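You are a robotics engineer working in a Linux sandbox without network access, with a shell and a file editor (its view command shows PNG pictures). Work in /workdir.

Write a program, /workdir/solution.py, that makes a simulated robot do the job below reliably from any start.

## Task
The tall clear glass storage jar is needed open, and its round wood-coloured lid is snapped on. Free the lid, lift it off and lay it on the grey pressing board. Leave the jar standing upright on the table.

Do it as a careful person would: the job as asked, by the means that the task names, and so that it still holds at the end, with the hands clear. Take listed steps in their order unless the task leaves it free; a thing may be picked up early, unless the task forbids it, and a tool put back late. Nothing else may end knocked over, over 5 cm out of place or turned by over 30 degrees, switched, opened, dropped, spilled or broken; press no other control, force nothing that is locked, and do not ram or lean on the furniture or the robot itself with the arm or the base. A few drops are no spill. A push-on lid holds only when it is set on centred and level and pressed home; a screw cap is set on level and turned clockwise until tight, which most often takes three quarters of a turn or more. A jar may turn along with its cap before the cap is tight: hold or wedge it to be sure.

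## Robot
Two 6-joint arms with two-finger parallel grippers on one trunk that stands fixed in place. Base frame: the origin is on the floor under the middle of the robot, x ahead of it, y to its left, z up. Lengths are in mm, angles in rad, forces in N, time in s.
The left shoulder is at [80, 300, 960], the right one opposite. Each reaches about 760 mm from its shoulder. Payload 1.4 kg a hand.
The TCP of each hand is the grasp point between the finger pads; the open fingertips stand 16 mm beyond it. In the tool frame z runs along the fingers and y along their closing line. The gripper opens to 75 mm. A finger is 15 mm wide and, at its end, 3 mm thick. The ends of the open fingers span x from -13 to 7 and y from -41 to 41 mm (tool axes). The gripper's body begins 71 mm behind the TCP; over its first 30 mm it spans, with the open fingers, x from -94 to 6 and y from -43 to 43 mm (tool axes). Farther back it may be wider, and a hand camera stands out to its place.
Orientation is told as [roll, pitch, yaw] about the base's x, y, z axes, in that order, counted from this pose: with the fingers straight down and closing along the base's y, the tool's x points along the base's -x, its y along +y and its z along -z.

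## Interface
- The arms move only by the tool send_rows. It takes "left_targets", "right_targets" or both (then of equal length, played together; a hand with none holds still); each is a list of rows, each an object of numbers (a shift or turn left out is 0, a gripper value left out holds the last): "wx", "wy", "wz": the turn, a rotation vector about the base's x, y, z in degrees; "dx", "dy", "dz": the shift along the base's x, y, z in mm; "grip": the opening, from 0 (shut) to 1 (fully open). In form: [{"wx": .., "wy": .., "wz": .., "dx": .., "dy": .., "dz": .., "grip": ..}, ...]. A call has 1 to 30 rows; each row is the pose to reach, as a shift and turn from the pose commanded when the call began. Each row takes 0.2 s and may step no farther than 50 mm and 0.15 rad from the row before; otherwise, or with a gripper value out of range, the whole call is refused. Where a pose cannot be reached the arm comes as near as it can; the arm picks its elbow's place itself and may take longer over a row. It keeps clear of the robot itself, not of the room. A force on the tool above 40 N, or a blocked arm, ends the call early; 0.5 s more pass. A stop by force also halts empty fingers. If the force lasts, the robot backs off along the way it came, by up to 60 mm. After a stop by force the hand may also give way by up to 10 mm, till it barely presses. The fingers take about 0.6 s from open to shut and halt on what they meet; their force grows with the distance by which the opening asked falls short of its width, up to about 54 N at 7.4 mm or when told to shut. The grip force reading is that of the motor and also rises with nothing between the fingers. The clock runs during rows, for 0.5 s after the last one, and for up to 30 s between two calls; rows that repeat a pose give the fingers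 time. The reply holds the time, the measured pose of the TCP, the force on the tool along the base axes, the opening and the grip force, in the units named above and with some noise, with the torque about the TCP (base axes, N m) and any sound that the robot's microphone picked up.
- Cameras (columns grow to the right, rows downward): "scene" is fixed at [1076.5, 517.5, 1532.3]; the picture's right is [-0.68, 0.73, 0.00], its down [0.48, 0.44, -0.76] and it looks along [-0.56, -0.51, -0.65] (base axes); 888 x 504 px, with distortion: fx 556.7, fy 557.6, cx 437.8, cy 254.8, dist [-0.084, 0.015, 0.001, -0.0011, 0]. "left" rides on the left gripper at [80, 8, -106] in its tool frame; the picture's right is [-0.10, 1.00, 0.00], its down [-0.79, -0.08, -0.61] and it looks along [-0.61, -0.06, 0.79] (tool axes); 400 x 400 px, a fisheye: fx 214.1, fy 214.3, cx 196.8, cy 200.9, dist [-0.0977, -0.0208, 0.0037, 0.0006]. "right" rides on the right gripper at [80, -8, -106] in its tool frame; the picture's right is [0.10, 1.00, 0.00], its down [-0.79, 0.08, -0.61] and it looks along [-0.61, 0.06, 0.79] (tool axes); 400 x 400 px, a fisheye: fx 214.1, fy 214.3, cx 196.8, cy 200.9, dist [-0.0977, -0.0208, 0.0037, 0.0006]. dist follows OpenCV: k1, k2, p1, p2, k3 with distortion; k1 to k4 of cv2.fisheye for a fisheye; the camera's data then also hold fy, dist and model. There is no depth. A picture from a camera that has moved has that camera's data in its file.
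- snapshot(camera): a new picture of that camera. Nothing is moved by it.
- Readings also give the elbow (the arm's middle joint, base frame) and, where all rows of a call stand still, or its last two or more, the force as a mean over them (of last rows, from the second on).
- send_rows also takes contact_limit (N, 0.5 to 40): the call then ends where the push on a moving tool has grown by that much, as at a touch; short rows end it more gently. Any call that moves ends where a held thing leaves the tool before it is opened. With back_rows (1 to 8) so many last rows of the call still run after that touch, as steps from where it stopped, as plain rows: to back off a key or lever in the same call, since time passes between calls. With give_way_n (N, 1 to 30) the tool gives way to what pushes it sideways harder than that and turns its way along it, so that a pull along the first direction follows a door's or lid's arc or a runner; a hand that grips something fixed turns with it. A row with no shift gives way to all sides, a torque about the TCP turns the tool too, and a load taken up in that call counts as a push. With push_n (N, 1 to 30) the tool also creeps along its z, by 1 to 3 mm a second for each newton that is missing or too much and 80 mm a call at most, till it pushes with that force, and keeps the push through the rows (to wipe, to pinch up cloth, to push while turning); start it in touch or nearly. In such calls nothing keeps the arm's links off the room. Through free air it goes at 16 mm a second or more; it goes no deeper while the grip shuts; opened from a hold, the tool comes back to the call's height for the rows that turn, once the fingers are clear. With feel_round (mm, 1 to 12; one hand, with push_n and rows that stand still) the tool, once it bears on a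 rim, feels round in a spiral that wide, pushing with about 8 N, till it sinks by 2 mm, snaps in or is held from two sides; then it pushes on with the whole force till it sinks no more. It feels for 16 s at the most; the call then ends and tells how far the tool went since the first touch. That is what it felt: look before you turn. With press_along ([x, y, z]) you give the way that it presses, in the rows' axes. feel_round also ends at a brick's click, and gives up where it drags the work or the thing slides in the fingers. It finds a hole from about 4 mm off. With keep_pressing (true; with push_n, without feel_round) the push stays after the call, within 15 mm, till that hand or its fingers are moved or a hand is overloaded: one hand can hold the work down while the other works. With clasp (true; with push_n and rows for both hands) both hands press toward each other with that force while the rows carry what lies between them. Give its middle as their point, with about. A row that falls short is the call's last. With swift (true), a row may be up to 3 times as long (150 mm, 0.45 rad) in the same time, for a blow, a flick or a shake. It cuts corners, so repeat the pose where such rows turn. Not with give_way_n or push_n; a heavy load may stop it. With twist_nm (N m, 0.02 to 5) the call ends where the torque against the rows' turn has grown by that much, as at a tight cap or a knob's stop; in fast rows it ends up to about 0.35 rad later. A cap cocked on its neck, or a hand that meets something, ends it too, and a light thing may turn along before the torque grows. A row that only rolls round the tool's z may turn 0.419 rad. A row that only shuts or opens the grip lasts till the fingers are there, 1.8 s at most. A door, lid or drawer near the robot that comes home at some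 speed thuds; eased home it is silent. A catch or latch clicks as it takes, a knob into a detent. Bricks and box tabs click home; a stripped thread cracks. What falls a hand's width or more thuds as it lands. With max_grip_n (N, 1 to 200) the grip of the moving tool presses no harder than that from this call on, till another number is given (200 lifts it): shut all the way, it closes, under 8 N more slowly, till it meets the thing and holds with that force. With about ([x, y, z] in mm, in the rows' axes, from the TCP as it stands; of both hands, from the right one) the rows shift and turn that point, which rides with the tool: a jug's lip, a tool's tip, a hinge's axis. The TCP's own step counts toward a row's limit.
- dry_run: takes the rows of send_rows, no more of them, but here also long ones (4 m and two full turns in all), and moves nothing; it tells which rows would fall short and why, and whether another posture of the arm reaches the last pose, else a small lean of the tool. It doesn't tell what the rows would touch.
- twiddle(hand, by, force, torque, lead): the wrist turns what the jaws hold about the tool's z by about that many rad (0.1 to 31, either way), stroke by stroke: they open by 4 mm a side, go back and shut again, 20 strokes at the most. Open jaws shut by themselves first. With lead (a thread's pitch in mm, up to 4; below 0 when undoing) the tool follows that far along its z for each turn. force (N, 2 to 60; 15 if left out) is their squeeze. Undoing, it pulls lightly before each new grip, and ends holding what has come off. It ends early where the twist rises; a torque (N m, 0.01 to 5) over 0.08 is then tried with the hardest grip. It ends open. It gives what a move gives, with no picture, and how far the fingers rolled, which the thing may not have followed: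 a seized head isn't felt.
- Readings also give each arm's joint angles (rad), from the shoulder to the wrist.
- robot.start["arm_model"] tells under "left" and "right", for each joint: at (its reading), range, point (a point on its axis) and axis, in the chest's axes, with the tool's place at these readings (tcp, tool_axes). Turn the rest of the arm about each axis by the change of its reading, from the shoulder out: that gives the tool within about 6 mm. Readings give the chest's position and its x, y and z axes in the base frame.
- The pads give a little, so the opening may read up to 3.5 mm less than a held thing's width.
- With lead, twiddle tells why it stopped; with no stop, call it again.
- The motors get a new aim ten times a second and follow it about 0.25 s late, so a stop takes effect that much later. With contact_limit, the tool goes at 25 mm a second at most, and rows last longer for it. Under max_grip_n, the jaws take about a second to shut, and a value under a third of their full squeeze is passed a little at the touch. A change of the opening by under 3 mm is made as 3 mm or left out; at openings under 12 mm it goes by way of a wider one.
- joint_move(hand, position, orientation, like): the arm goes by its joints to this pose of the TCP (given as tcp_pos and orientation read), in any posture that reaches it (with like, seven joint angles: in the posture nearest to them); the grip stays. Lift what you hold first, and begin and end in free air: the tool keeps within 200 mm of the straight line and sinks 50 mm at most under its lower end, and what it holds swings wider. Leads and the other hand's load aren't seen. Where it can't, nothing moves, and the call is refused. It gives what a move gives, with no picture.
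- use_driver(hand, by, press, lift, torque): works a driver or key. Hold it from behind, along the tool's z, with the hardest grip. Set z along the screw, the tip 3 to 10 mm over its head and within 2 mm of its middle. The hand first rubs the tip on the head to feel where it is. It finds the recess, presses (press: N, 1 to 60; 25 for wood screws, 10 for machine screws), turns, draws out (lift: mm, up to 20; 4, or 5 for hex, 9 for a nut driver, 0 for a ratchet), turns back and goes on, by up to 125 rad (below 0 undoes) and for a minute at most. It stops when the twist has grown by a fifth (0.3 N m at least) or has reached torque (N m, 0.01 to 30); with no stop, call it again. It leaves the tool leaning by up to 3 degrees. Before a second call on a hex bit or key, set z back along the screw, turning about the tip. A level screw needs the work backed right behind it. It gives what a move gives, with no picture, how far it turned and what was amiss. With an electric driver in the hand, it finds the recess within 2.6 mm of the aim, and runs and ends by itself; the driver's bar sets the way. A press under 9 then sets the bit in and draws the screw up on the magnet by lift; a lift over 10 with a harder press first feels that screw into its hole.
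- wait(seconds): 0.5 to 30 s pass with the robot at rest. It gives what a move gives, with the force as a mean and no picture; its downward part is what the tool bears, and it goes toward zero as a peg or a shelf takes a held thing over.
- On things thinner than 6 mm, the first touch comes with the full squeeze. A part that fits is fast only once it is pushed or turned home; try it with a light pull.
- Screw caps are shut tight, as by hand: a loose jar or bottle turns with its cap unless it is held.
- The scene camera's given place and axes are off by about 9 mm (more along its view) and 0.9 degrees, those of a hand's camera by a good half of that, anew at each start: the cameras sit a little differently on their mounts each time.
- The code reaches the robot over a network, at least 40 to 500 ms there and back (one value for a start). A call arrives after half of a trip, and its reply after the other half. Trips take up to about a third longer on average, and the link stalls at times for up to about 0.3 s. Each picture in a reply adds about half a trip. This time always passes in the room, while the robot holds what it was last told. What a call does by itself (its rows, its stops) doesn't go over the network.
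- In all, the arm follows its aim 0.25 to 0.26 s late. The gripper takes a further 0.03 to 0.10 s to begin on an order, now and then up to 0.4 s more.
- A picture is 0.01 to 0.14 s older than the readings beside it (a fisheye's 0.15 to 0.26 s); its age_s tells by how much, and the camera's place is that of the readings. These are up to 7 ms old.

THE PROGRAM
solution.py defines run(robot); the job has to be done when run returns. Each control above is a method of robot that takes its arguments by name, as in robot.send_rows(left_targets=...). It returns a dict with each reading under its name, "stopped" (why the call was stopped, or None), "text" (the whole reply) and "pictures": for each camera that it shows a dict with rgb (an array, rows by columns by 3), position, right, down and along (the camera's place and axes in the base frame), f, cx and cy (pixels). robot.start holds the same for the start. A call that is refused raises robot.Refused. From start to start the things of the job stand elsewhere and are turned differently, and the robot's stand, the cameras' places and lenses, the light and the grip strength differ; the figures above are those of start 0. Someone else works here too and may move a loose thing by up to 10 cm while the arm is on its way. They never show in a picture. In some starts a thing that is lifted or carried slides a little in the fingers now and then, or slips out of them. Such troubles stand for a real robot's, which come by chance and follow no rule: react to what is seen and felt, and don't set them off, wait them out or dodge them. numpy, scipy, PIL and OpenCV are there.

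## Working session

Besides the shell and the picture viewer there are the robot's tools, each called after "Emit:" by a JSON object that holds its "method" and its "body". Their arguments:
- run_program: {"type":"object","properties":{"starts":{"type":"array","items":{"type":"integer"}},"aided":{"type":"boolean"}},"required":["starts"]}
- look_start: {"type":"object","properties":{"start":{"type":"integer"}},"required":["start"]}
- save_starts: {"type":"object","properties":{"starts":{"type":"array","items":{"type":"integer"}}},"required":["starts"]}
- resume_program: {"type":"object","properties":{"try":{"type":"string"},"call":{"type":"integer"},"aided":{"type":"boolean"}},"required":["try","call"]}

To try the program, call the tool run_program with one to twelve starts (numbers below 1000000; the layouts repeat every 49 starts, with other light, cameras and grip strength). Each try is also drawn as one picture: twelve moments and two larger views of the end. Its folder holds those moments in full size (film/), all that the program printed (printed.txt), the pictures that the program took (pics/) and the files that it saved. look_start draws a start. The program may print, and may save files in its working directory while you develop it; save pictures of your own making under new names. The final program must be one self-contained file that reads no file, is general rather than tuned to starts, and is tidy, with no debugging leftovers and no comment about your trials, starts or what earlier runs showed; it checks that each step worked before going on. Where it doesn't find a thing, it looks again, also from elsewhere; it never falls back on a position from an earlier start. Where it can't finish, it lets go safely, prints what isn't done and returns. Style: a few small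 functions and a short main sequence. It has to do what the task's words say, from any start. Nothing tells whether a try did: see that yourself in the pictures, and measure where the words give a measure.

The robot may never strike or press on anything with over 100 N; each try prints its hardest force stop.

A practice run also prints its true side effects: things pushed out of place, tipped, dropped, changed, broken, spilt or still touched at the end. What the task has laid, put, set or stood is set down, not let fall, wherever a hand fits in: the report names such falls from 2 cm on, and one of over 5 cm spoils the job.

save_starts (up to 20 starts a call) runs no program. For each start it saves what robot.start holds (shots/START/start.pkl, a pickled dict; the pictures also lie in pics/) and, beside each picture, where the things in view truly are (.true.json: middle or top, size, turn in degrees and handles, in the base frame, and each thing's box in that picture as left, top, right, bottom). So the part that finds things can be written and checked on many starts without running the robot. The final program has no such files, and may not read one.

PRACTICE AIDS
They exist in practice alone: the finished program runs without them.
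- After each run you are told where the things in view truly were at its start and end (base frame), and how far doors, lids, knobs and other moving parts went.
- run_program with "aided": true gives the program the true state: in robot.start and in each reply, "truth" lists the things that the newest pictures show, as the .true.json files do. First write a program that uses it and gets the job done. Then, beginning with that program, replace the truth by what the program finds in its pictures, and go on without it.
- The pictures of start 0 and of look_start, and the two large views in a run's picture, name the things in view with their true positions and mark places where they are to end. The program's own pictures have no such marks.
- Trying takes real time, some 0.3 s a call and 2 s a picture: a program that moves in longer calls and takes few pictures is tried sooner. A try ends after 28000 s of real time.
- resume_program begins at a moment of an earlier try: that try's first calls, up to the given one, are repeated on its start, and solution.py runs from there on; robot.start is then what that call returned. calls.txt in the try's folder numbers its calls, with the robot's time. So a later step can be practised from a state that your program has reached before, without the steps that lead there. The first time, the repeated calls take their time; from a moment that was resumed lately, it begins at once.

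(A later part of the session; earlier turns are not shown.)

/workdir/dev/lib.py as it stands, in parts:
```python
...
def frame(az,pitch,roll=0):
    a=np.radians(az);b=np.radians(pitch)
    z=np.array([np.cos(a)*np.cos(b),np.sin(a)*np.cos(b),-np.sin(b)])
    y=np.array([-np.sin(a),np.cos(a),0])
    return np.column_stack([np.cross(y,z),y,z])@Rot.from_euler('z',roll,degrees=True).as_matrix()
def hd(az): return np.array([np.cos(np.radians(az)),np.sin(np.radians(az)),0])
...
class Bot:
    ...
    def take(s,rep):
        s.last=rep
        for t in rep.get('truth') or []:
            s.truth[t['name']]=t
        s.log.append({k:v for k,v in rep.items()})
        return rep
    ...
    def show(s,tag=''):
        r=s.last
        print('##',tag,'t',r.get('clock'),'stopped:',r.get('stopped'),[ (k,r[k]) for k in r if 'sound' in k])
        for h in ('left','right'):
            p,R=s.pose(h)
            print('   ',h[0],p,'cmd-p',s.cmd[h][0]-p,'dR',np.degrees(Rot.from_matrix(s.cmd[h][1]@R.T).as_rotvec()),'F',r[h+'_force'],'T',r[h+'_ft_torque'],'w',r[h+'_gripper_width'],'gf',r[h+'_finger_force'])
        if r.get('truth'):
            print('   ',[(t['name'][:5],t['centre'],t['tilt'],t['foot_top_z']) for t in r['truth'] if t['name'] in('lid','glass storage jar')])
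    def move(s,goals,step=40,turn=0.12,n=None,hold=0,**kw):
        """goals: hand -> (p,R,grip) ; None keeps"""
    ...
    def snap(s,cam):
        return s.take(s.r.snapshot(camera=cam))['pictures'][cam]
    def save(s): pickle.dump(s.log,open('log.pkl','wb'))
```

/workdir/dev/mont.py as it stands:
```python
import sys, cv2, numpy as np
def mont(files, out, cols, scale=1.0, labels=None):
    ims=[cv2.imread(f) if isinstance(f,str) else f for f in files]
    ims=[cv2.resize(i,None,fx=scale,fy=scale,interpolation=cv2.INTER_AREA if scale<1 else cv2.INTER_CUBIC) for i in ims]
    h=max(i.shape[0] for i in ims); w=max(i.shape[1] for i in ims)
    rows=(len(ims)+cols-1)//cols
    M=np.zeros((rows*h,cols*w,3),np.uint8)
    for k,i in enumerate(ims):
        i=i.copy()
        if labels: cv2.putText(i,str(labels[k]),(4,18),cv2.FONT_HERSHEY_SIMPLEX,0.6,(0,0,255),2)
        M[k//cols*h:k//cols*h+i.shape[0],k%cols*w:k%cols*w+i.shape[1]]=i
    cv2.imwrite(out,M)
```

View /workdir/runs/004_start6/film.png

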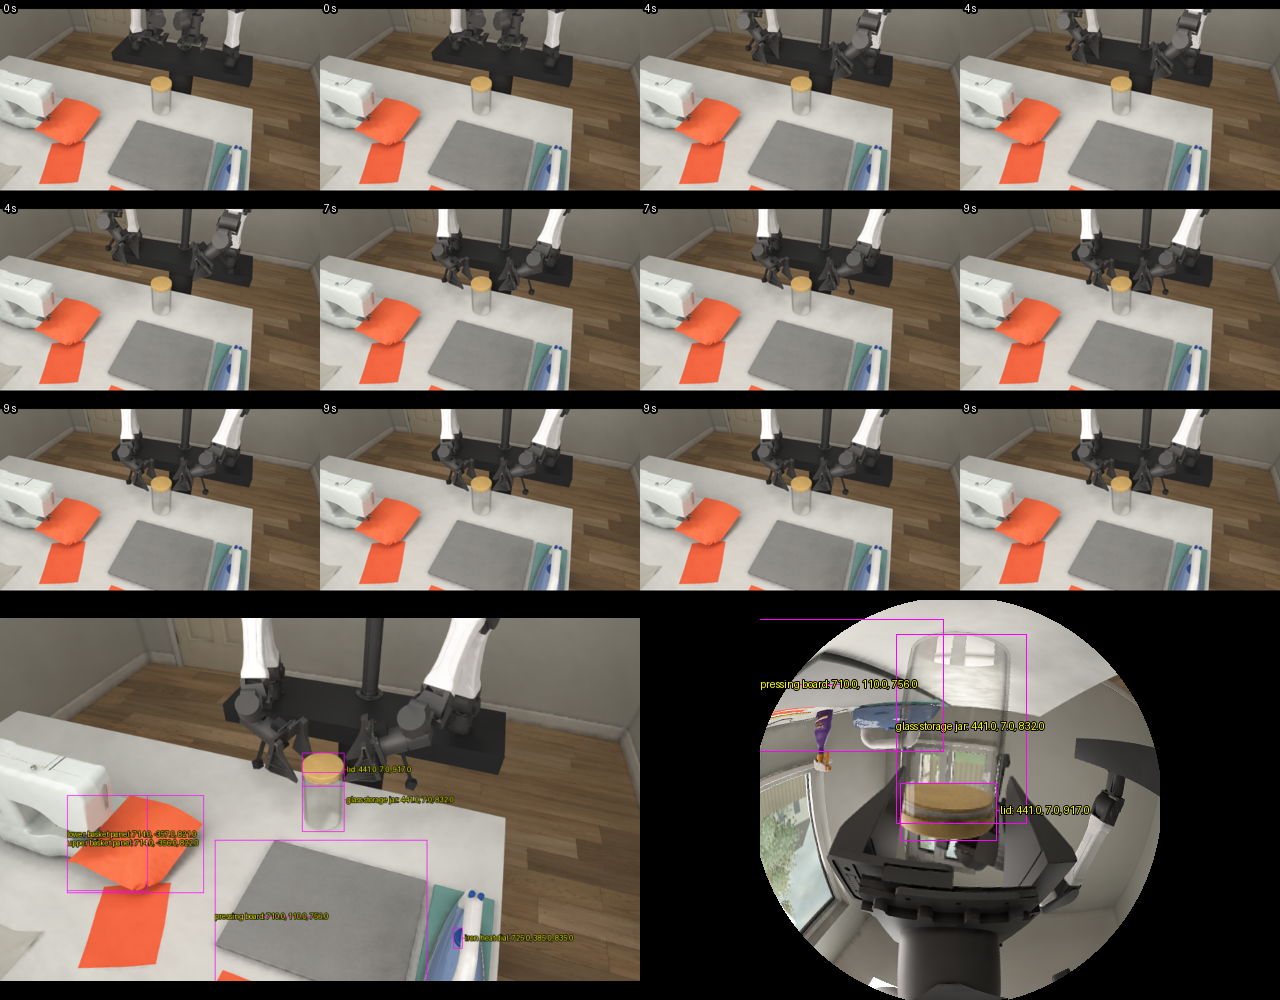

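View /workdir/dev/m1.png

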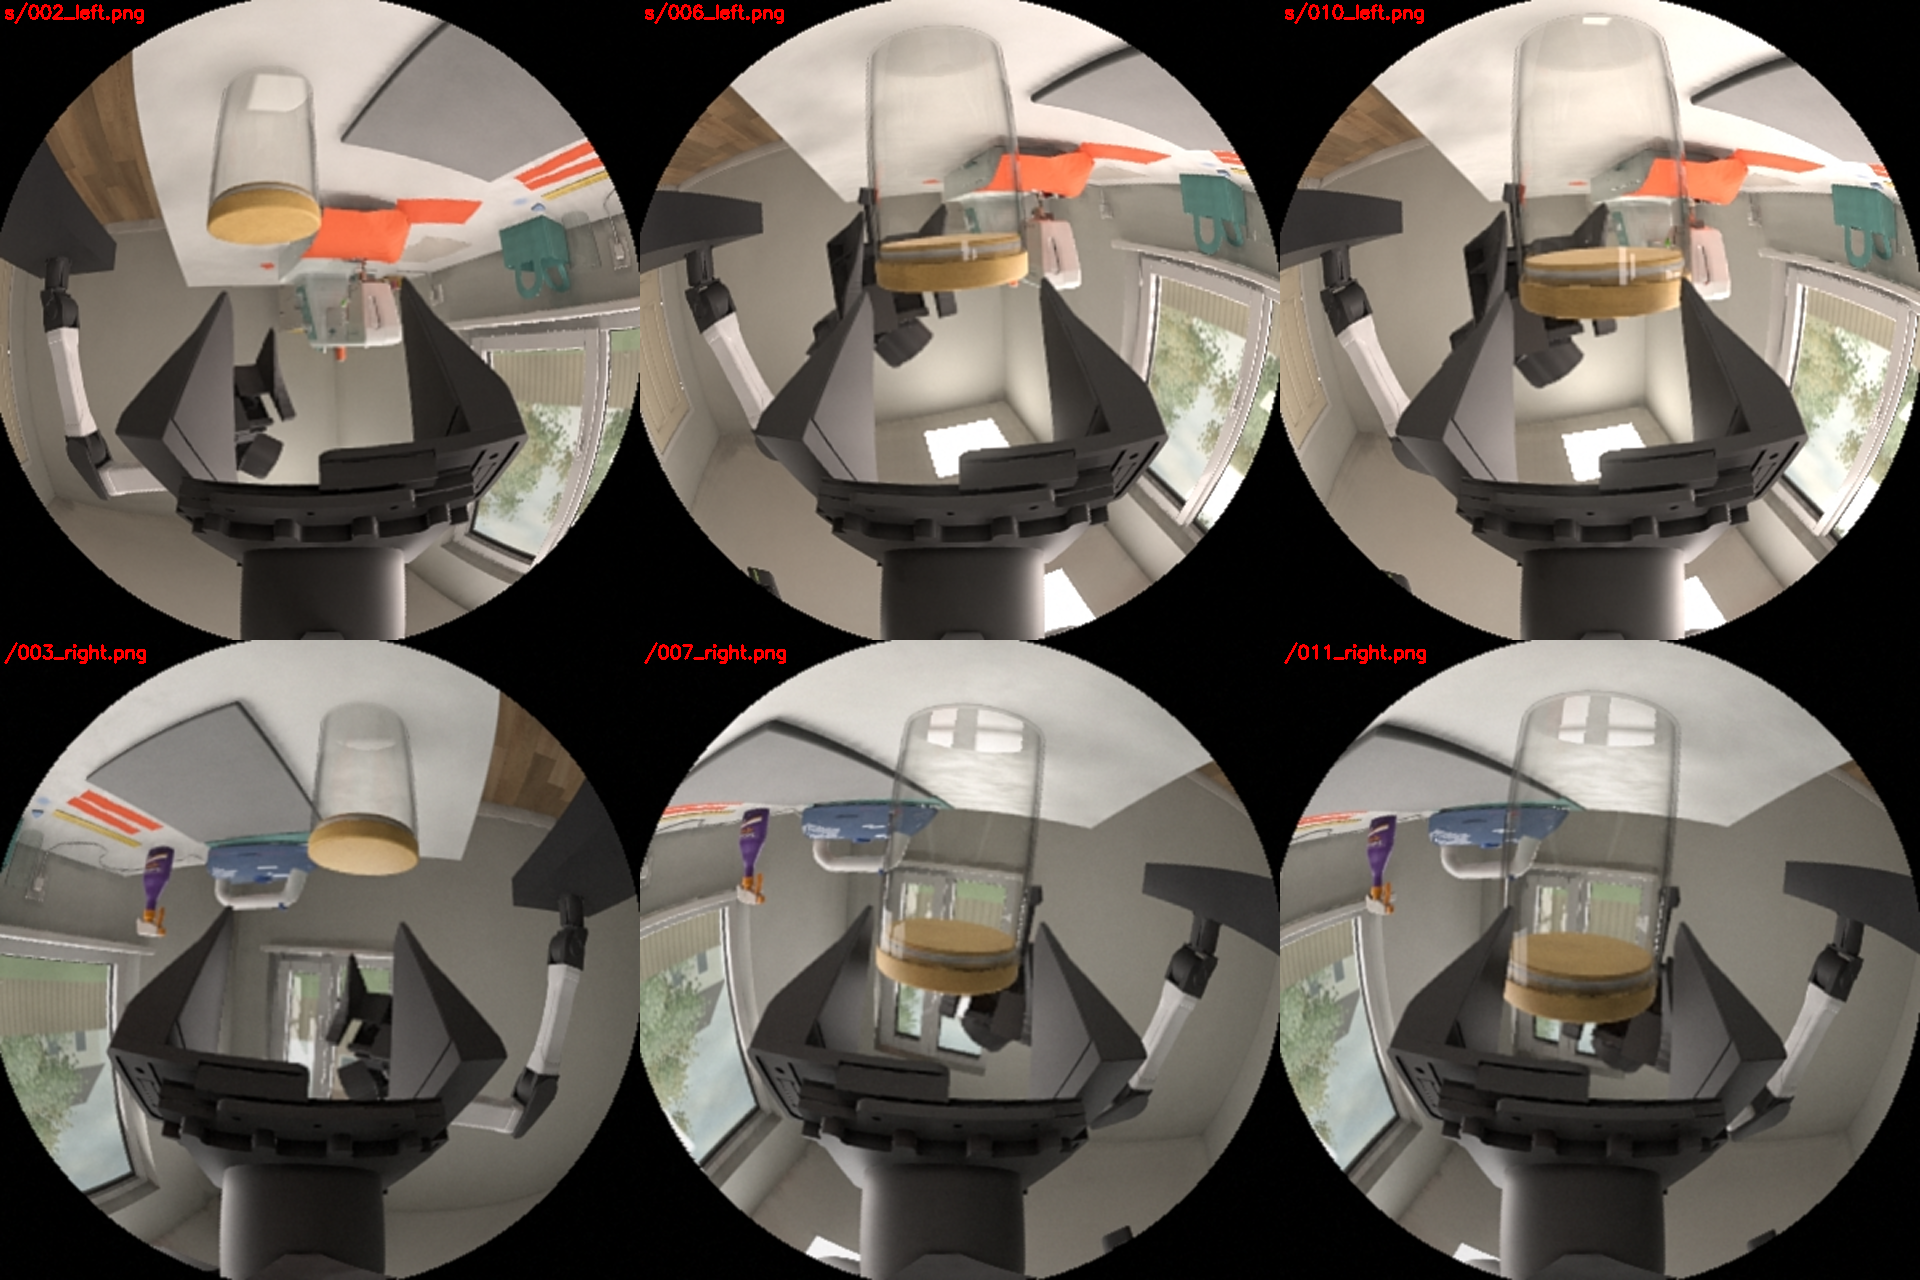

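```bash
cd /workdir; cat > dev/cam.py <<'E'
import numpy as np, cv2
def project(pic,P):
    P=np.atleast_2d(P).astype(float)
    A=np.array([pic['right'],pic['down'],pic['along']])
    c=(P-np.array(pic['position']))@A.T
    k=pic['dist']
    if pic['model']=='fisheye':
        r=np.hypot(c[:,0],c[:,1]); th=np.arctan2(r,c[:,2])
        d=th*(1+k[0]*th**2+k[1]*th**4+k[2]*th**6+k[3]*th**8)/np.maximum(r,1e-9)
        x,y=c[:,0]*d,c[:,1]*d
    else:
        x,y=c[:,0]/c[:,2],c[:,1]/c[:,2]; r2=x*x+y*y
        d=1+k[0]*r2+k[1]*r2**2+k[4]*r2**3
        x,y=x*d+2*k[2]*x*y+k[3]*(r2+2*x*x), y*d+k[2]*(r2+2*y*y)+2*k[3]*x*y
    return np.c_[pic['f']*x+pic['cx'],pic['fy']*y+pic['cy']]
E
python3 -c "
import sys,glob,cv2; sys.path.insert(0,'dev')
from mont import mont
a=cv2.imread('runs/004_start6/pics/010_left.png')[130:230,120:280][::-1,::-1]
b=cv2.imread('runs/004_start6/pics/011_right.png')[150:250,110:270][::-1,::-1]
c=cv2.imread('runs/004_start6/pics/012_scene.png')[120:220,360:520]
d=cv2.imread('runs/004_start6/pics/012_scene.png')[140:240,440:600]
mont([a,b,c,d],'dev/m1.png',2,6)
"
```

```text
(no output)
```

View /workdir/dev/m1.png

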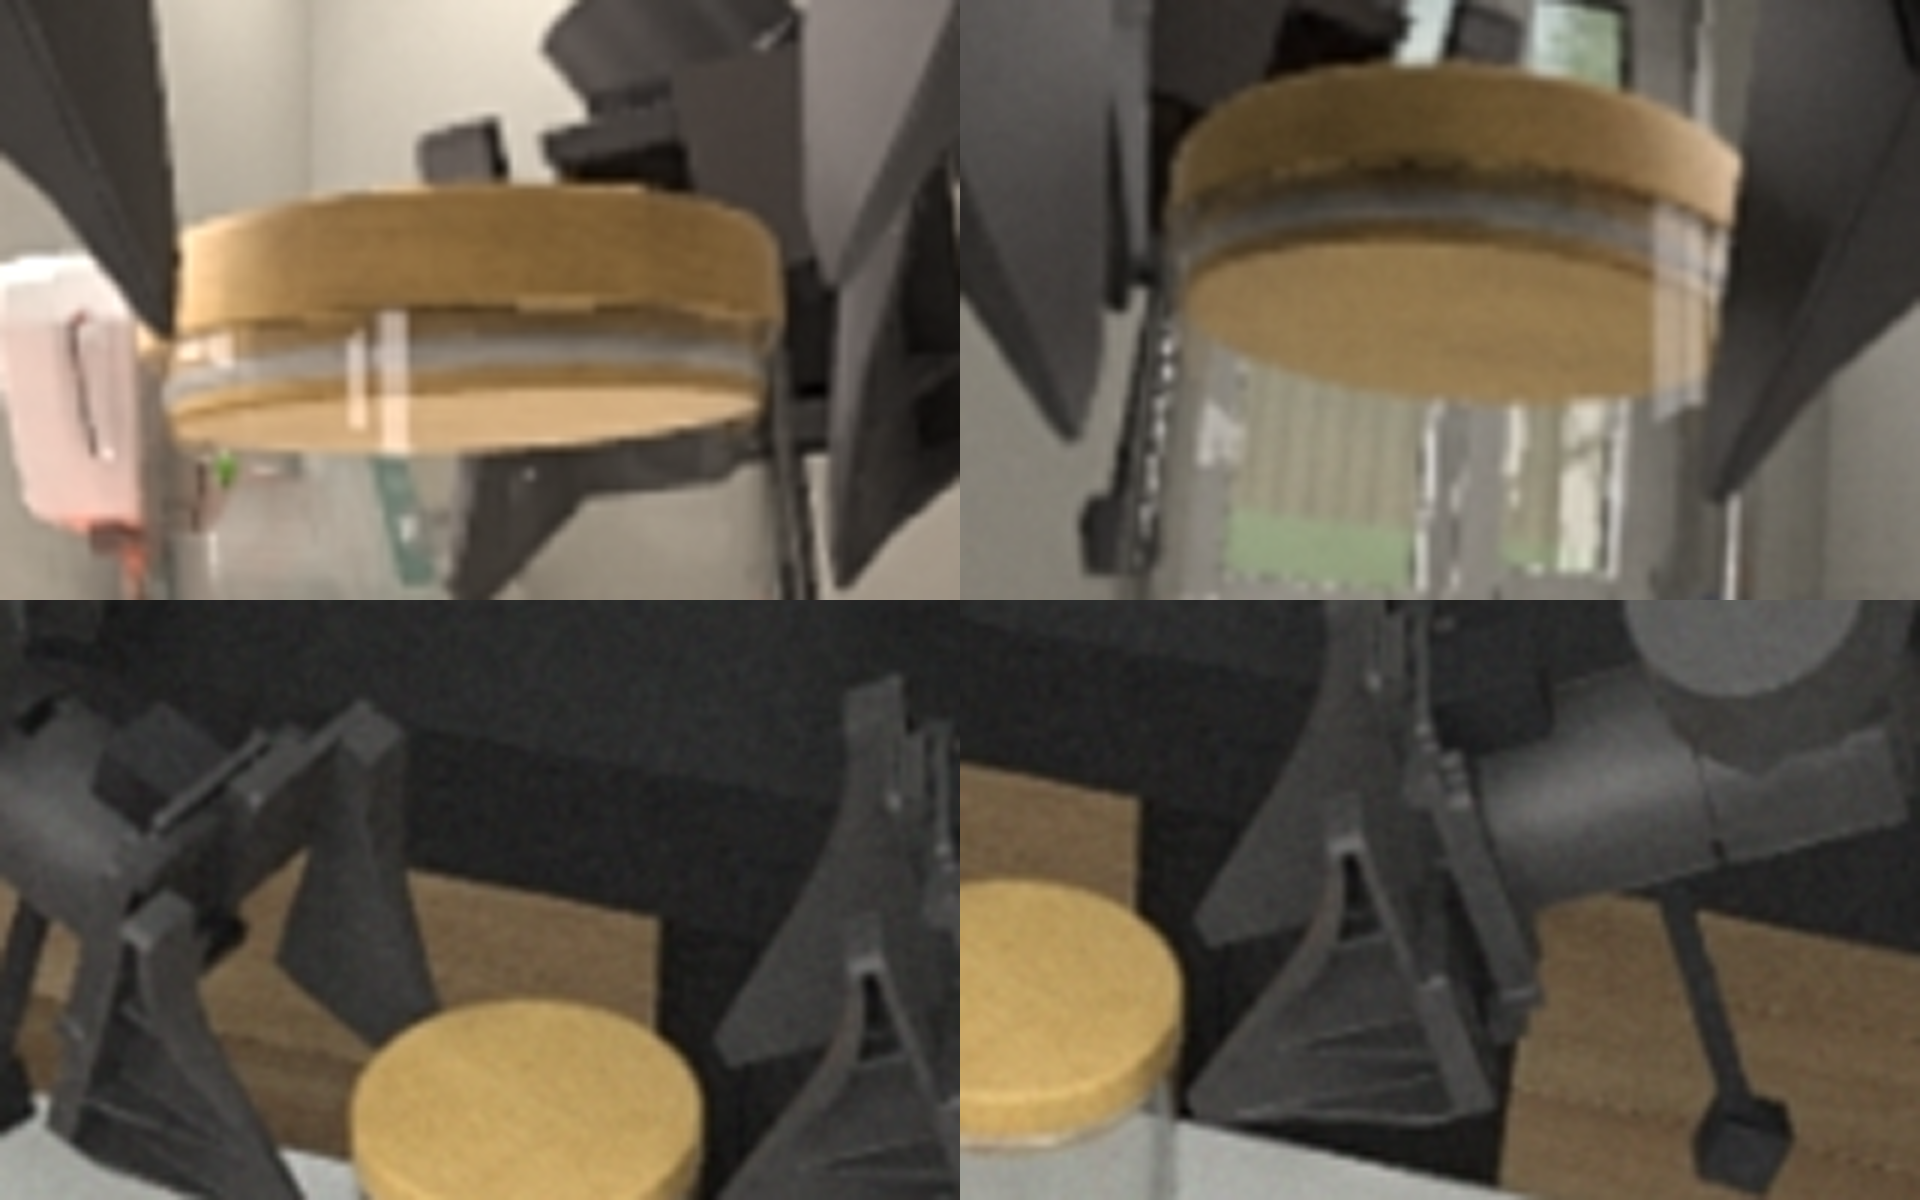

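```bash
cd /workdir; cat > dev/e2.py <<'E'
def run(robot):
    b=Bot(robot); b.show('start')
    J=np.array(b.truth['lid']['centre']); J[2]=0
    A={'left':-90,'right':90}
    def both(d,z,**kw):
        b.move({h:(J-d*hd(A[h])+[0,0,z],frame(A[h],20)) for h in A},**kw)
    b.move({'left':(J+[0,150,1020],frame(-80,40)),'right':(J+[0,-150,1020],frame(80,40))})
    both(100,870); b.show('beside')
    both(60,870,step=10); b.show('near')
    for c in ('left','right'): b.snap(c)
    for d in (50,45,40,35):
        both(d,870,step=2,hold=2); b.show('in %d'%d)
    for c in ('left','right','scene'): b.snap(c)
    b.move({'right':(None,None,0.0)},hold=5); b.show('right shut')
    for c in ('left','right','scene'): b.snap(c)
    b.move({'left':(b.cmd['left'][0]+[0,40,0],None)},step=4); b.show('left away')
    b.take(robot.wait(seconds=2)); b.show('wait')
    for c in ('left','right','scene'): b.snap(c)
    b.move({'right':(b.cmd['right'][0]+[0,0,25],None)},step=4,hold=3); b.show('lift')
    b.take(robot.wait(seconds=2)); b.show('wait')
    for c in ('left','right','scene'): b.snap(c)
    b.save()
E
cat dev/lib.py dev/e2.py > solution.py
python3 - <<'E'
import re
s=open('/workdir/dev/lib.py').read()
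s=s.replace("        s.last=rep\n        for t","        if 'clock' in rep: s.last=rep\n        for t")
s=s.replace("""        if r.get('truth'):
            print('   ',[(t['name'][:5],t['centre'],t['tilt'],t['foot_top_z']) for t in r['truth'] if t['name'] in('lid','glass storage jar')])""","""        if s.truth:
            print('   ',[(t['name'][:5],t['centre'],t['tilt'],t['foot_top_z']) for t in s.truth.values() if t['name'] in('lid','glass storage jar')])
        for l in r['text'].split('\\n'):
            if not l.startswith(('clock','left','right','chest')): print('    !!',l)""")
open('/workdir/dev/lib.py','w').write(s)
E
cat dev/lib.py dev/e2.py > solution.py
```

```text
(no output)
```

Emit:
{"method": "run_program", "body": {"starts": [6], "aided": true}}

```text
start 6: the program ran to its end; ended at 33 s after 26 calls; force stops 0; side effects: jar is still touched; picture: runs/005_start6/film.png
truly, at the start (base frame, mm): glass storage jar middle [441.0, 7.0, 832.0], turned 56.0 degrees; pressing board top [710.0, 110.0, 761.0], turned -90.0 degrees; lid middle [441.0, 7.0, 917.0], turned 56.0 degrees
truly, at the end (base frame, mm): glass storage jar middle [443.0, 27.0, 832.0], turned 54.0 degrees; pressing board top [710.0, 110.0, 761.0], turned -90.0 degrees; lid middle [443.0, 27.0, 917.0], turned 54.0 degrees; pressing board middle [710.0, 110.0, 756.0], turned -90.0 degrees; iron heat dial middle [725.0, 385.0, 835.0], turned to 0.0 degrees (shut 0.0, open 270.0); iron rest middle [710.0, 385.0, 753.0], turned -90.0 degrees; upper basket panel middle [714.0, -356.0, 822.0], its own corners [[596.0, -259.0, 789.0], [602.0, -463.0, 833.0], [835.0, -455.0, 839.0], [807.0, -308.0, 762.0]], 89% lying open; lower basket panel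 middle [714.0, -357.0, 821.0], its own corners [[596.0, -260.0, 789.0], [602.0, -464.0, 832.0], [835.0, -456.0, 837.0], [803.0, -314.0, 770.0]], 89% lying open; iron middle [710.0, 385.0, 832.0], turned 0.0 degrees
truly, parts that move: iron heat dial turns from 0 (shut) to 270 (open) degrees: 0 at the start, 0 to 0 on the way, 0 at the end; accessory drawer slides from 0 (shut) to 56 (open) mm: 0 at the start, 0 to 0 on the way, 0 at the end
3.2, 2.5] T [0.06, 0.01, 0.1] w 75.0 gf 0.1
    [('glass', [441.0, 7.0, 832.0], 0, [750.0, 914.0]), ('lid', [441.0, 7.0, 917.0], 0, [904.0, 930.0])]
## in 35 t 15.0 stopped: None []
    l [442.   50.9 873.7] cmd-p [-1.  -8.9 -3.7] dR [ 0.2 -1.3 -1. ] F [0.2, 5.8, 2.9] T [-0.04, 0.09, -0.12] w 75.0 gf 0.2
    r [442.4 -36.5 874.8] cmd-p [-1.4  8.5 -4.8] dR [-0.2 -0.5  0.6] F [-1.9, -6.2, 3.3] T [0.08, -0.03, 0.17] w 75.0 gf 0.1
    [('glass', [442.0, 7.0, 832.0], 0, [750.0, 914.0]), ('lid', [442.0, 7.0, 917.0], 0, [904.0, 930.0])]
## right shut t 18.7 stopped: None []
    l [449.6  56.8 872.3] cmd-p [ -8.6 -14.8  -2.3] dR [-0.5 -0.4 -2.7] F [-0.5, 8.0, 2.7] T [-0.11, 0.12, -0.04] w 75.0 gf 0.0
    r [445.8 -47.5 863.5] cmd-p [-4.8 19.5  6.5] dR [ 2.2 -2.1  3.6] F [0.6, -8.7, 2.3] T [0.04, 0.09, 0.1] w 0.0 gf 39.2
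    [('glass', [452.0, 14.0, 832.0], 0, [750.0, 914.0]), ('lid', [452.0, 14.0, 917.0], 0, [904.0, 930.0])]
## left away t 22.6 stopped: None []
    l [440.3  82.4 867.6] cmd-p [ 0.7 -0.4  2.4] dR [-0.4 -0.2 -0.4] F [-2.7, -1.2, 0.1] T [0.07, -0.04, 0.06] w 75.0 gf 0.1
    r [443.2 -35.5 867.6] cmd-p [-2.2  7.5  2.4] dR [ 1.2 -0.4  1.8] F [-1.9, -3.0, 1.4] T [-0.1, 0.05, -0.06] w 0.0 gf 39.1
    [('glass', [443.0, 26.0, 832.0], 0, [750.0, 914.0]), ('lid', [443.0, 26.0, 917.0], 0, [904.0, 930.0])]
## wait t 25.4 stopped: None []
    l [440.5  82.4 867.7] cmd-p [ 0.5 -0.4  2.3] dR [-0.4 -0.2 -0.3] F [-2.8, -0.4, -0.6] T [0.03, -0.05, 0.03] w 75.0 gf 0.0
    r [443.2 -35.3 867.6] cmd-p [-2.2  7.3  2.4] dR [ 1.2 -0.3  1.8] F [-1.4, -2.4, 0.7] T [-0.11, 0.05, -0.07] w 0.0 gf 39.2
    [('glass', [443.0, 26.0, 832.0], 0, [750.0, 914.0]), ('lid', [443.0, 26.0, 917.0], 0, [904.0, 930.0])]
## lift t 29.3 stopped: None []
    l [440.7  82.5 867.9] cmd-p [ 0.3 -0.5  2.1] dR [-0.4 -0.2 -0.4] F [-2.8, -1.0, -0.1] T [0.05, -0.03, 0.06] w 75.0 gf 0.2
    r [443.1 -35.1 883.3] cmd-p [-2.1  7.1 11.7] dR [ 1.3 -0.7  1.7] F [0.7, -1.3, -2.4] T [-0.04, -0.1, -0.05] w 0.0 gf 39.7
    [('glass', [443.0, 27.0, 832.0], 0, [750.0, 914.0]), ('lid', [443.0, 27.0, 917.0], 0, [904.0, 930.0])]
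## wait t 32.1 stopped: None []
    l [440.9  82.2 868. ] cmd-p [ 0.1 -0.2  2. ] dR [-0.4 -0.2 -0.3] F [-2.9, -0.5, -0.3] T [0.02, -0.02, 0.03] w 75.0 gf 0.0
    r [443.1 -34.9 883.6] cmd-p [-2.1  6.9 11.4] dR [ 1.2 -0.7  1.6] F [-0.1, -1.8, -2.6] T [-0.04, -0.08, -0.08] w 0.0 gf 39.1
    [('glass', [443.0, 27.0, 832.0], 0, [750.0, 914.0]), ('lid', [443.0, 27.0, 917.0], 0, [904.0, 930.0])]
```

```bash
cd /workdir; cut -c1-170 runs/005_start6/printed.txt | head -36; python3 -c "
import sys,glob,cv2; sys.path.insert(0,'dev')
from mont import mont
f=sorted(glob.glob('runs/005_start6/pics/*left.png'))[1:4]+sorted(glob.glob('runs/005_start6/pics/*right.png'))[1:4]
ims=[cv2.imread(x)[::-1,::-1] for x in f]+[cv2.resize(cv2.imread(x)[120:320,350:550],None,fx=2,fy=2) for x in sorted(glob.glob('runs/005_start6/pics/*scene.png'))[1:4]]
mont(ims,'dev/m1.png',3,1.2)
"
```

```text
## start t 0.0 stopped: None []
    l [ 251.7  108.1 1025.4] cmd-p [0. 0. 0.] dR [0. 0. 0.] F [0.9, 0.0, 0.0] T [-0.01, -0.02, 0.0] w 75.0 gf 0.0
    r [ 259.6  -80.5 1025.5] cmd-p [0. 0. 0.] dR [0. 0. 0.] F [0.2, -0.6, 0.2] T [0.0, 0.03, 0.0] w 75.0 gf 0.1
    [('glass', [441.0, 7.0, 832.0], 0, [750.0, 914.0]), ('lid', [441.0, 7.0, 917.0], 0, [904.0, 930.0])]
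## beside t 5.1 stopped: None []
    l [443.  110.2 874.9] cmd-p [-2.  -3.2 -4.9] dR [-0.5  0.7 -0.7] F [0.2, 0.6, 2.3] T [0.1, 0.08, 0.02] w 75.0 gf 0.0
    r [441.3 -93.9 875.3] cmd-p [-0.3  0.9 -5.3] dR [0.6 0.7 0.5] F [-0.3, -1.8, 1.7] T [-0.08, 0.0, -0.02] w 75.0 gf 0.0
    [('glass', [441.0, 7.0, 832.0], 0, [750.0, 914.0]), ('lid', [441.0, 7.0, 917.0], 0, [904.0, 930.0])]
## near t 6.7 stopped: None []
    l [441.8  67.3 875.5] cmd-p [-0.8 -0.3 -5.5] dR [ 0.4  0.5 -0.1] F [-4.3, -0.1, 2.1] T [-0.02, -0.06, 0.01] w 75.0 gf 0.0
    r [442.4 -53.  876.5] cmd-p [-1.4  0.  -6.5] dR [-0.4  0.7 -0.1] F [-1.2, -1.6, 1.1] T [0.02, 0.03, 0.08] w 75.0 gf 0.1
    [('glass', [441.0, 7.0, 832.0], 0, [750.0, 914.0]), ('lid', [441.0, 7.0, 917.0], 0, [904.0, 930.0])]
## in 50 t 9.6 stopped: None []
    l [441.8  58.8 874.6] cmd-p [-0.8 -1.8 -4.6] dR [ 0.5  0.3 -0. ] F [-1.6, 1.0, 1.9] T [-0.04, 0.03, -0.03] w 75.0 gf 0.0
    r [442.6 -44.2 875.8] cmd-p [-1.6  1.2 -5.8] dR [-0.4  0.8 -0.1] F [0.1, -1.3, 2.7] T [0.01, 0.02, 0.05] w 75.0 gf 0.0
    [('glass', [441.0, 7.0, 832.0], 0, [750.0, 914.0]), ('lid', [441.0, 7.0, 917.0], 0, [904.0, 930.0])]
## in 45 t 11.5 stopped: None []
    l [441.9  53.1 874.5] cmd-p [-0.9 -1.1 -4.5] dR [0.6 0.3 0.1] F [-0.6, 0.6, 1.3] T [0.0, 0.05, -0.04] w 75.0 gf 0.0
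    r [441.5 -39.  875.4] cmd-p [-0.5  1.  -5.4] dR [-0.4  0.4 -0.1] F [-1.3, -1.3, 1.2] T [0.02, 0.03, 0.06] w 75.0 gf 0.0
    [('glass', [441.0, 7.0, 832.0], 0, [750.0, 914.0]), ('lid', [441.0, 7.0, 917.0], 0, [904.0, 930.0])]
## in 40 t 13.2 stopped: None []
    l [441.4  51.4 874.3] cmd-p [-0.4 -4.4 -4.3] dR [ 0.4 -0.5 -0.4] F [-0.7, 2.9, 2.0] T [-0.1, 0.09, -0.11] w 75.0 gf 0.1
    r [441.8 -37.4 875.1] cmd-p [-0.8  4.4 -5.1] dR [-0.3  0.1  0.1] F [-0.4, -3.2, 2.5] T [0.06, 0.01, 0.1] w 75.0 gf 0.1
    [('glass', [441.0, 7.0, 832.0], 0, [750.0, 914.0]), ('lid', [441.0, 7.0, 917.0], 0, [904.0, 930.0])]
## in 35 t 15.0 stopped: None []
    l [442.   50.9 873.7] cmd-p [-1.  -8.9 -3.7] dR [ 0.2 -1.3 -1. ] F [0.2, 5.8, 2.9] T [-0.04, 0.09, -0.12] w 75.0 gf 0.2
    r [442.4 -36.5 874.8] cmd-p [-1.4  8.5 -4.8] dR [-0.2 -0.5  0.6] F [-1.9, -6.2, 3.3] T [0.08, -0.03, 0.17] w 75.0 gf 0.1
    [('glass', [442.0, 7.0, 832.0], 0, [750.0, 914.0]), ('lid', [442.0, 7.0, 917.0], 0, [904.0, 930.0])]
## right shut t 18.7 stopped: None []
    l [449.6  56.8 872.3] cmd-p [ -8.6 -14.8  -2.3] dR [-0.5 -0.4 -2.7] F [-0.5, 8.0, 2.7] T [-0.11, 0.12, -0.04] w 75.0 gf 0.0
    r [445.8 -47.5 863.5] cmd-p [-4.8 19.5  6.5] dR [ 2.2 -2.1  3.6] F [0.6, -8.7, 2.3] T [0.04, 0.09, 0.1] w 0.0 gf 39.2
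    [('glass', [452.0, 14.0, 832.0], 0, [750.0, 914.0]), ('lid', [452.0, 14.0, 917.0], 0, [904.0, 930.0])]
## left away t 22.6 stopped: None []
    l [440.3  82.4 867.6] cmd-p [ 0.7 -0.4  2.4] dR [-0.4 -0.2 -0.4] F [-2.7, -1.2, 0.1] T [0.07, -0.04, 0.06] w 75.0 gf 0.1
    r [443.2 -35.5 867.6] cmd-p [-2.2  7.5  2.4] dR [ 1.2 -0.4  1.8] F [-1.9, -3.0, 1.4] T [-0.1, 0.05, -0.06] w 0.0 gf 39.1
    [('glass', [443.0, 26.0, 832.0], 0, [750.0, 914.0]), ('lid', [443.0, 26.0, 917.0], 0, [904.0, 930.0])]
```

View /workdir/dev/m1.png

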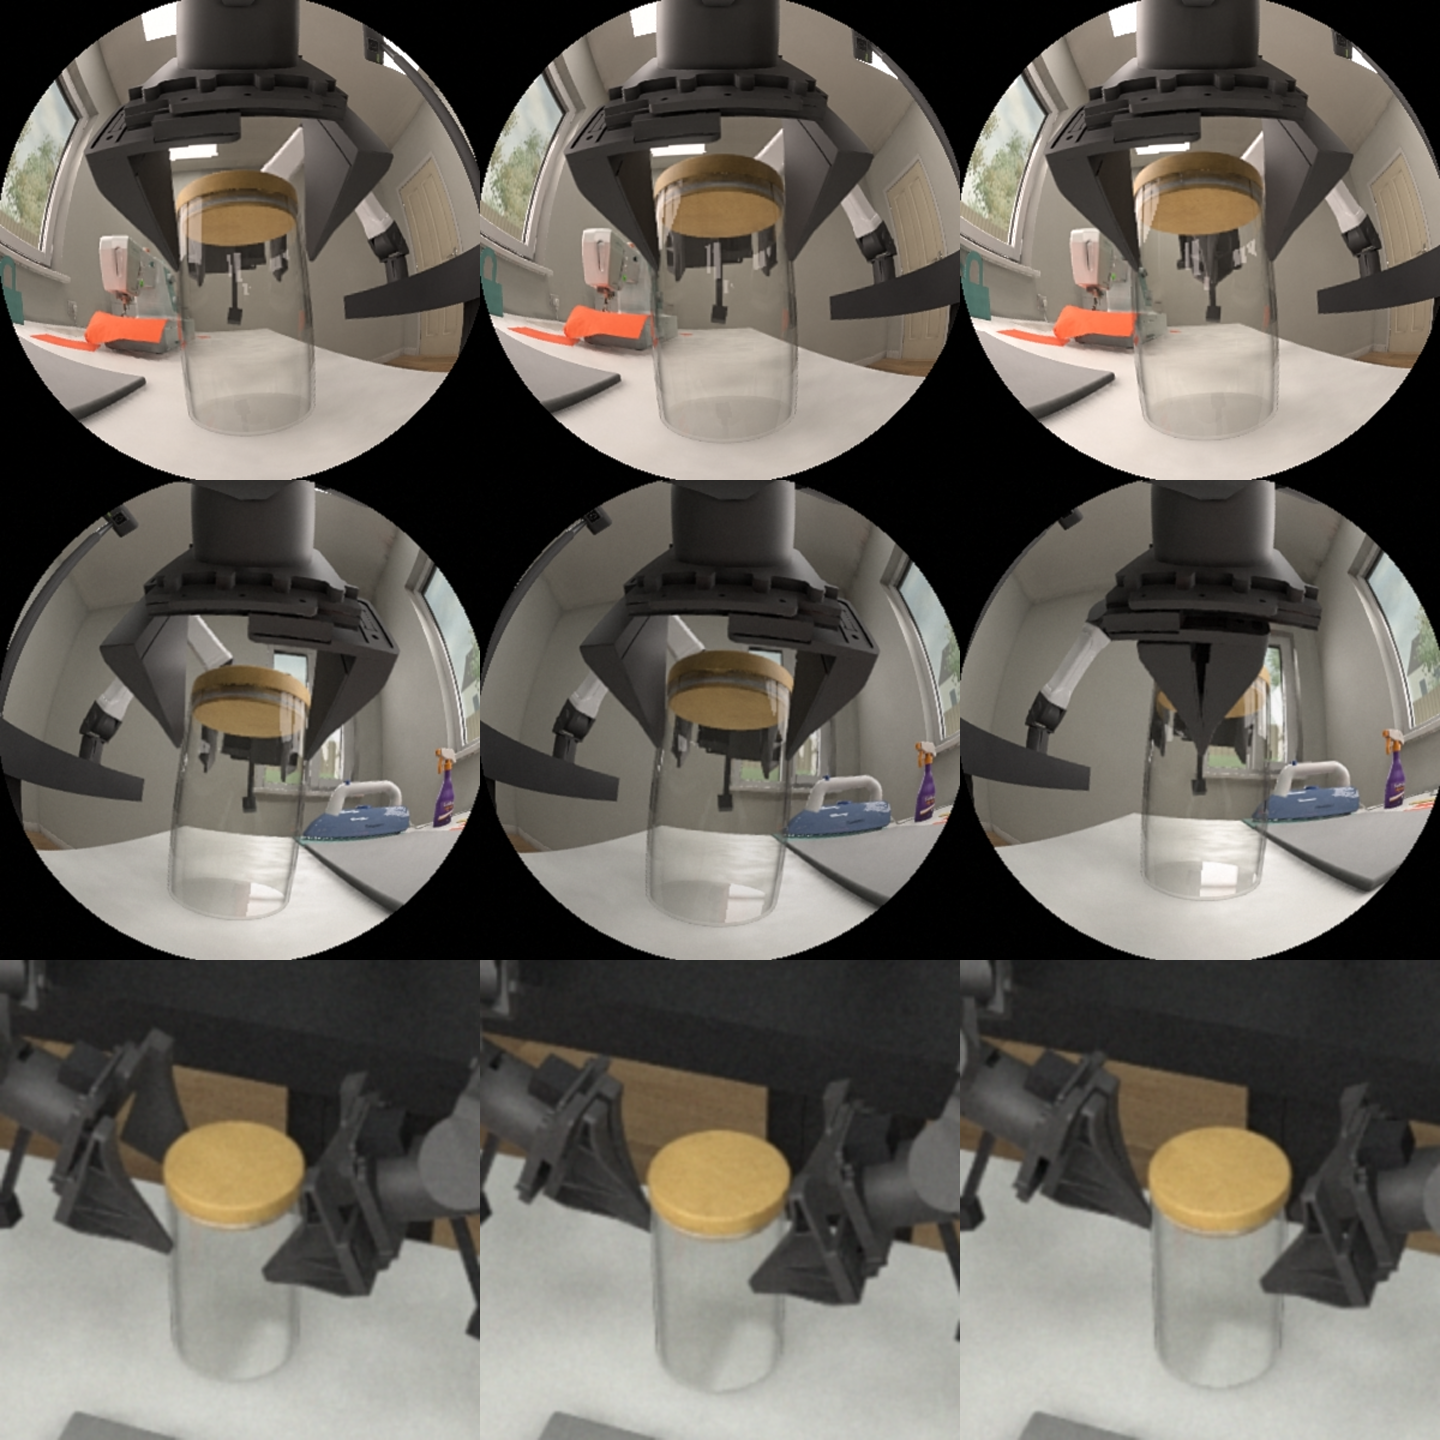

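```bash
cd /workdir; python3 - <<'E'
s=open('/workdir/dev/lib.py').read()
s=s.replace("""            done+=k
""","""            done+=k
            s.log[-1]['cmd']=dict(s.cmd)
""")
open('/workdir/dev/lib.py','w').write(s)
E
cat > dev/e3.py <<'E'
def run(robot):
    b=Bot(robot); b.show('start')
    J=np.array(b.truth['lid']['centre']); J[2]=0
    A={'left':-90,'right':90}
    off={h:np.zeros(3) for h in A}
    def both(d,z,**kw):
        b.move({h:(J-d*hd(A[h])+[0,0,z]+off[h],frame(A[h],20)) for h in A},**kw)
    b.move({'left':(J+[0,150,1020],frame(-80,40)),'right':(J+[0,-150,1020],frame(80,40))})
    both(100,924); b.show('beside')
    both(55,924,step=10); b.show('near')
    for c in ('left','right'): b.snap(c)
    for d in (40,30,20):
        both(d,924,step=3,hold=2); b.show('in %d'%d)
        for c in ('left','right'): b.snap(c)
    b.snap('scene')
    for z in (935,945,955,965,975):
        both(20,z,step=3,hold=2); b.snap('left'); b.show('up %d'%z)
    for c in ('right','scene'): b.snap(c)
    for z in (945,924):
        both(20,z,step=3,hold=2); b.snap('left'); b.show('down %d'%z)
    b.save()
E
cat dev/lib.py dev/e3.py > solution.py
```

```text
(no output)
```

Emit:
{"method": "run_program", "body": {"starts": [6], "aided": true}}

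```text
start 6: the program ran to its end; ended at 36 s after 31 calls; force stops 0; side effects: jar is still touched; jar/cap is still touched; picture: runs/006_start6/film.png
truly, at the start (base frame, mm): glass storage jar middle [441.0, 7.0, 832.0], turned 56.0 degrees; pressing board top [710.0, 110.0, 761.0], turned -90.0 degrees; lid middle [441.0, 7.0, 917.0], turned 56.0 degrees
truly, at the end (base frame, mm): glass storage jar middle [454.0, 8.0, 834.0], turned 59.0 degrees; pressing board top [710.0, 110.0, 761.0], turned -90.0 degrees; lid middle [462.0, 8.0, 926.0], turned 60.0 degrees; pressing board middle [710.0, 110.0, 756.0], turned -90.0 degrees; upper basket panel middle [714.0, -356.0, 822.0], its own corners [[596.0, -259.0, 789.0], [602.0, -463.0, 833.0], [835.0, -455.0, 839.0], [807.0, -308.0, 762.0]], 89% lying open; lower basket panel middle [714.0, -357.0, 821.0], its own corners [[596.0, -260.0, 789.0], [602.0, -464.0, 832.0], [835.0, -456.0, 837.0], [803.0, -314.0, 770.0]], 89% lying open; iron heat dial middle [725.0, 385.0, 835.0], turned to 0.0 degrees (shut 0.0, open 270.0); iron middle [710.0, 385.0, 832.0], turned 0.0 degrees; iron rest middle [710.0, 385.0, 753.0], turned -90.0 degrees
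truly, parts that move: iron heat dial turns from 0 (shut) to 270 (open) degrees: 0 at the start, 0 to 0 on the way, 0 at the end; accessory drawer slides from 0 (shut) to 56 (open) mm: 0 at the start, 0 to 0 on the way, 0 at the end
5.0 gf 0.2
    [('glass', [450.0, 6.0, 833.0], 1, [749.0, 916.0]), ('lid', [452.0, 6.0, 918.0], 1, [904.0, 932.0])]
## up 945 t 20.8 stopped: None []
    l [449.6  49.1 929.3] cmd-p [ -8.6 -22.1  15.7] dR [-2.4 -1.8 -3.7] F [-0.6, 8.9, -2.2] T [-0.09, -0.17, -0.26] w 75.0 gf 0.2
    r [449.5 -36.6 929.1] cmd-p [-8.5 23.6 15.9] dR [ 2.4 -1.9  3.8] F [-0.5, -9.2, -1.8] T [0.15, -0.1, 0.26] w 75.0 gf 0.3
    [('glass', [451.0, 6.0, 833.0], 1, [749.0, 917.0]), ('lid', [453.0, 6.0, 918.0], 1, [904.0, 932.0])]
## up 955 t 23.1 stopped: None []
    l [446.4  50.1 931.5] cmd-p [ -5.4 -23.1  23.5] dR [-3.3 -3.2 -3.9] F [-0.1, 7.8, -3.8] T [-0.14, -0.06, -0.18] w 75.0 gf 0.4
    r [447.2 -35.8 935.1] cmd-p [-6.2 22.8 19.9] dR [ 2.8 -2.8  3.8] F [-1.1, -8.4, -1.9] T [0.07, 0.01, 0.14] w 75.0 gf 0.0
    [('glass', [449.0, 6.0, 832.0], 0, [750.0, 914.0]), ('lid', [450.0, 7.0, 922.0], 5, [905.0, 939.0])]
    !! heard: pop
## up 965 t 25.5 stopped: None []
    l [447.5  51.3 935.9] cmd-p [ -6.5 -24.3  29.1] dR [-4.4 -3.7 -4.7] F [-0.5, 7.0, -4.5] T [-0.11, -0.05, -0.17] w 75.0 gf 0.2
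    r [450.1 -31.  954.4] cmd-p [-9.1 18.  10.6] dR [ 1.8 -1.1  3.3] F [-0.5, -7.3, -0.8] T [-0.03, -0.07, 0.04] w 75.0 gf 0.3
    [('glass', [449.0, 6.0, 832.0], 0, [750.0, 914.0]), ('lid', [452.0, 7.0, 934.0], 19, [900.0, 967.0])]
## up 975 t 27.9 stopped: None []
    l [447.3  51.1 944.1] cmd-p [ -6.3 -24.1  30.9] dR [-4.6 -3.8 -4.8] F [0.2, 6.8, -4.3] T [-0.09, -0.02, -0.05] w 75.0 gf 0.2
    r [450.4 -30.6 964.9] cmd-p [-9.4 17.6 10.1] dR [ 1.8 -0.9  3.2] F [-1.0, -7.3, -0.5] T [-0.01, -0.13, 0.0] w 75.0 gf 0.1
    [('glass', [449.0, 6.0, 832.0], 0, [750.0, 914.0]), ('lid', [452.0, 7.0, 943.0], 21, [908.0, 979.0])]
## down 945 t 32.2 stopped: None []
    l [450.1  50.9 933.6] cmd-p [ -9.1 -23.9  11.4] dR [-4.3 -2.1 -5. ] F [-0.6, 7.3, 1.4] T [0.13, 0.11, 0.06] w 75.0 gf 0.0
    r [452.8 -30.6 952.8] cmd-p [-11.8  17.6  -7.8] dR [1.2 0.3 3.3] F [-1.1, -8.3, 4.2] T [-0.02, 0.05, 0.02] w 75.0 gf 0.0
    [('glass', [449.0, 6.0, 832.0], 0, [750.0, 914.0]), ('lid', [455.0, 7.0, 933.0], 20, [898.0, 968.0])]
## down 924 t 35.2 stopped: None []
    l [456.7  51.8 930.3] cmd-p [-15.7 -24.8  -6.3] dR [-2.4 -0.1 -4.9] F [-1.0, 10.9, 6.2] T [0.11, 0.18, 0.11] w 75.0 gf 0.3
    r [457.9 -31.9 940.5] cmd-p [-16.9  18.9 -16.5] dR [0.4 1.9 3.7] F [-0.9, -9.1, 7.1] T [0.05, 0.01, 0.02] w 75.0 gf 1.0
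    [('glass', [454.0, 8.0, 834.0], 3, [748.0, 920.0]), ('lid', [462.0, 8.0, 926.0], 10, [902.0, 951.0])]
```

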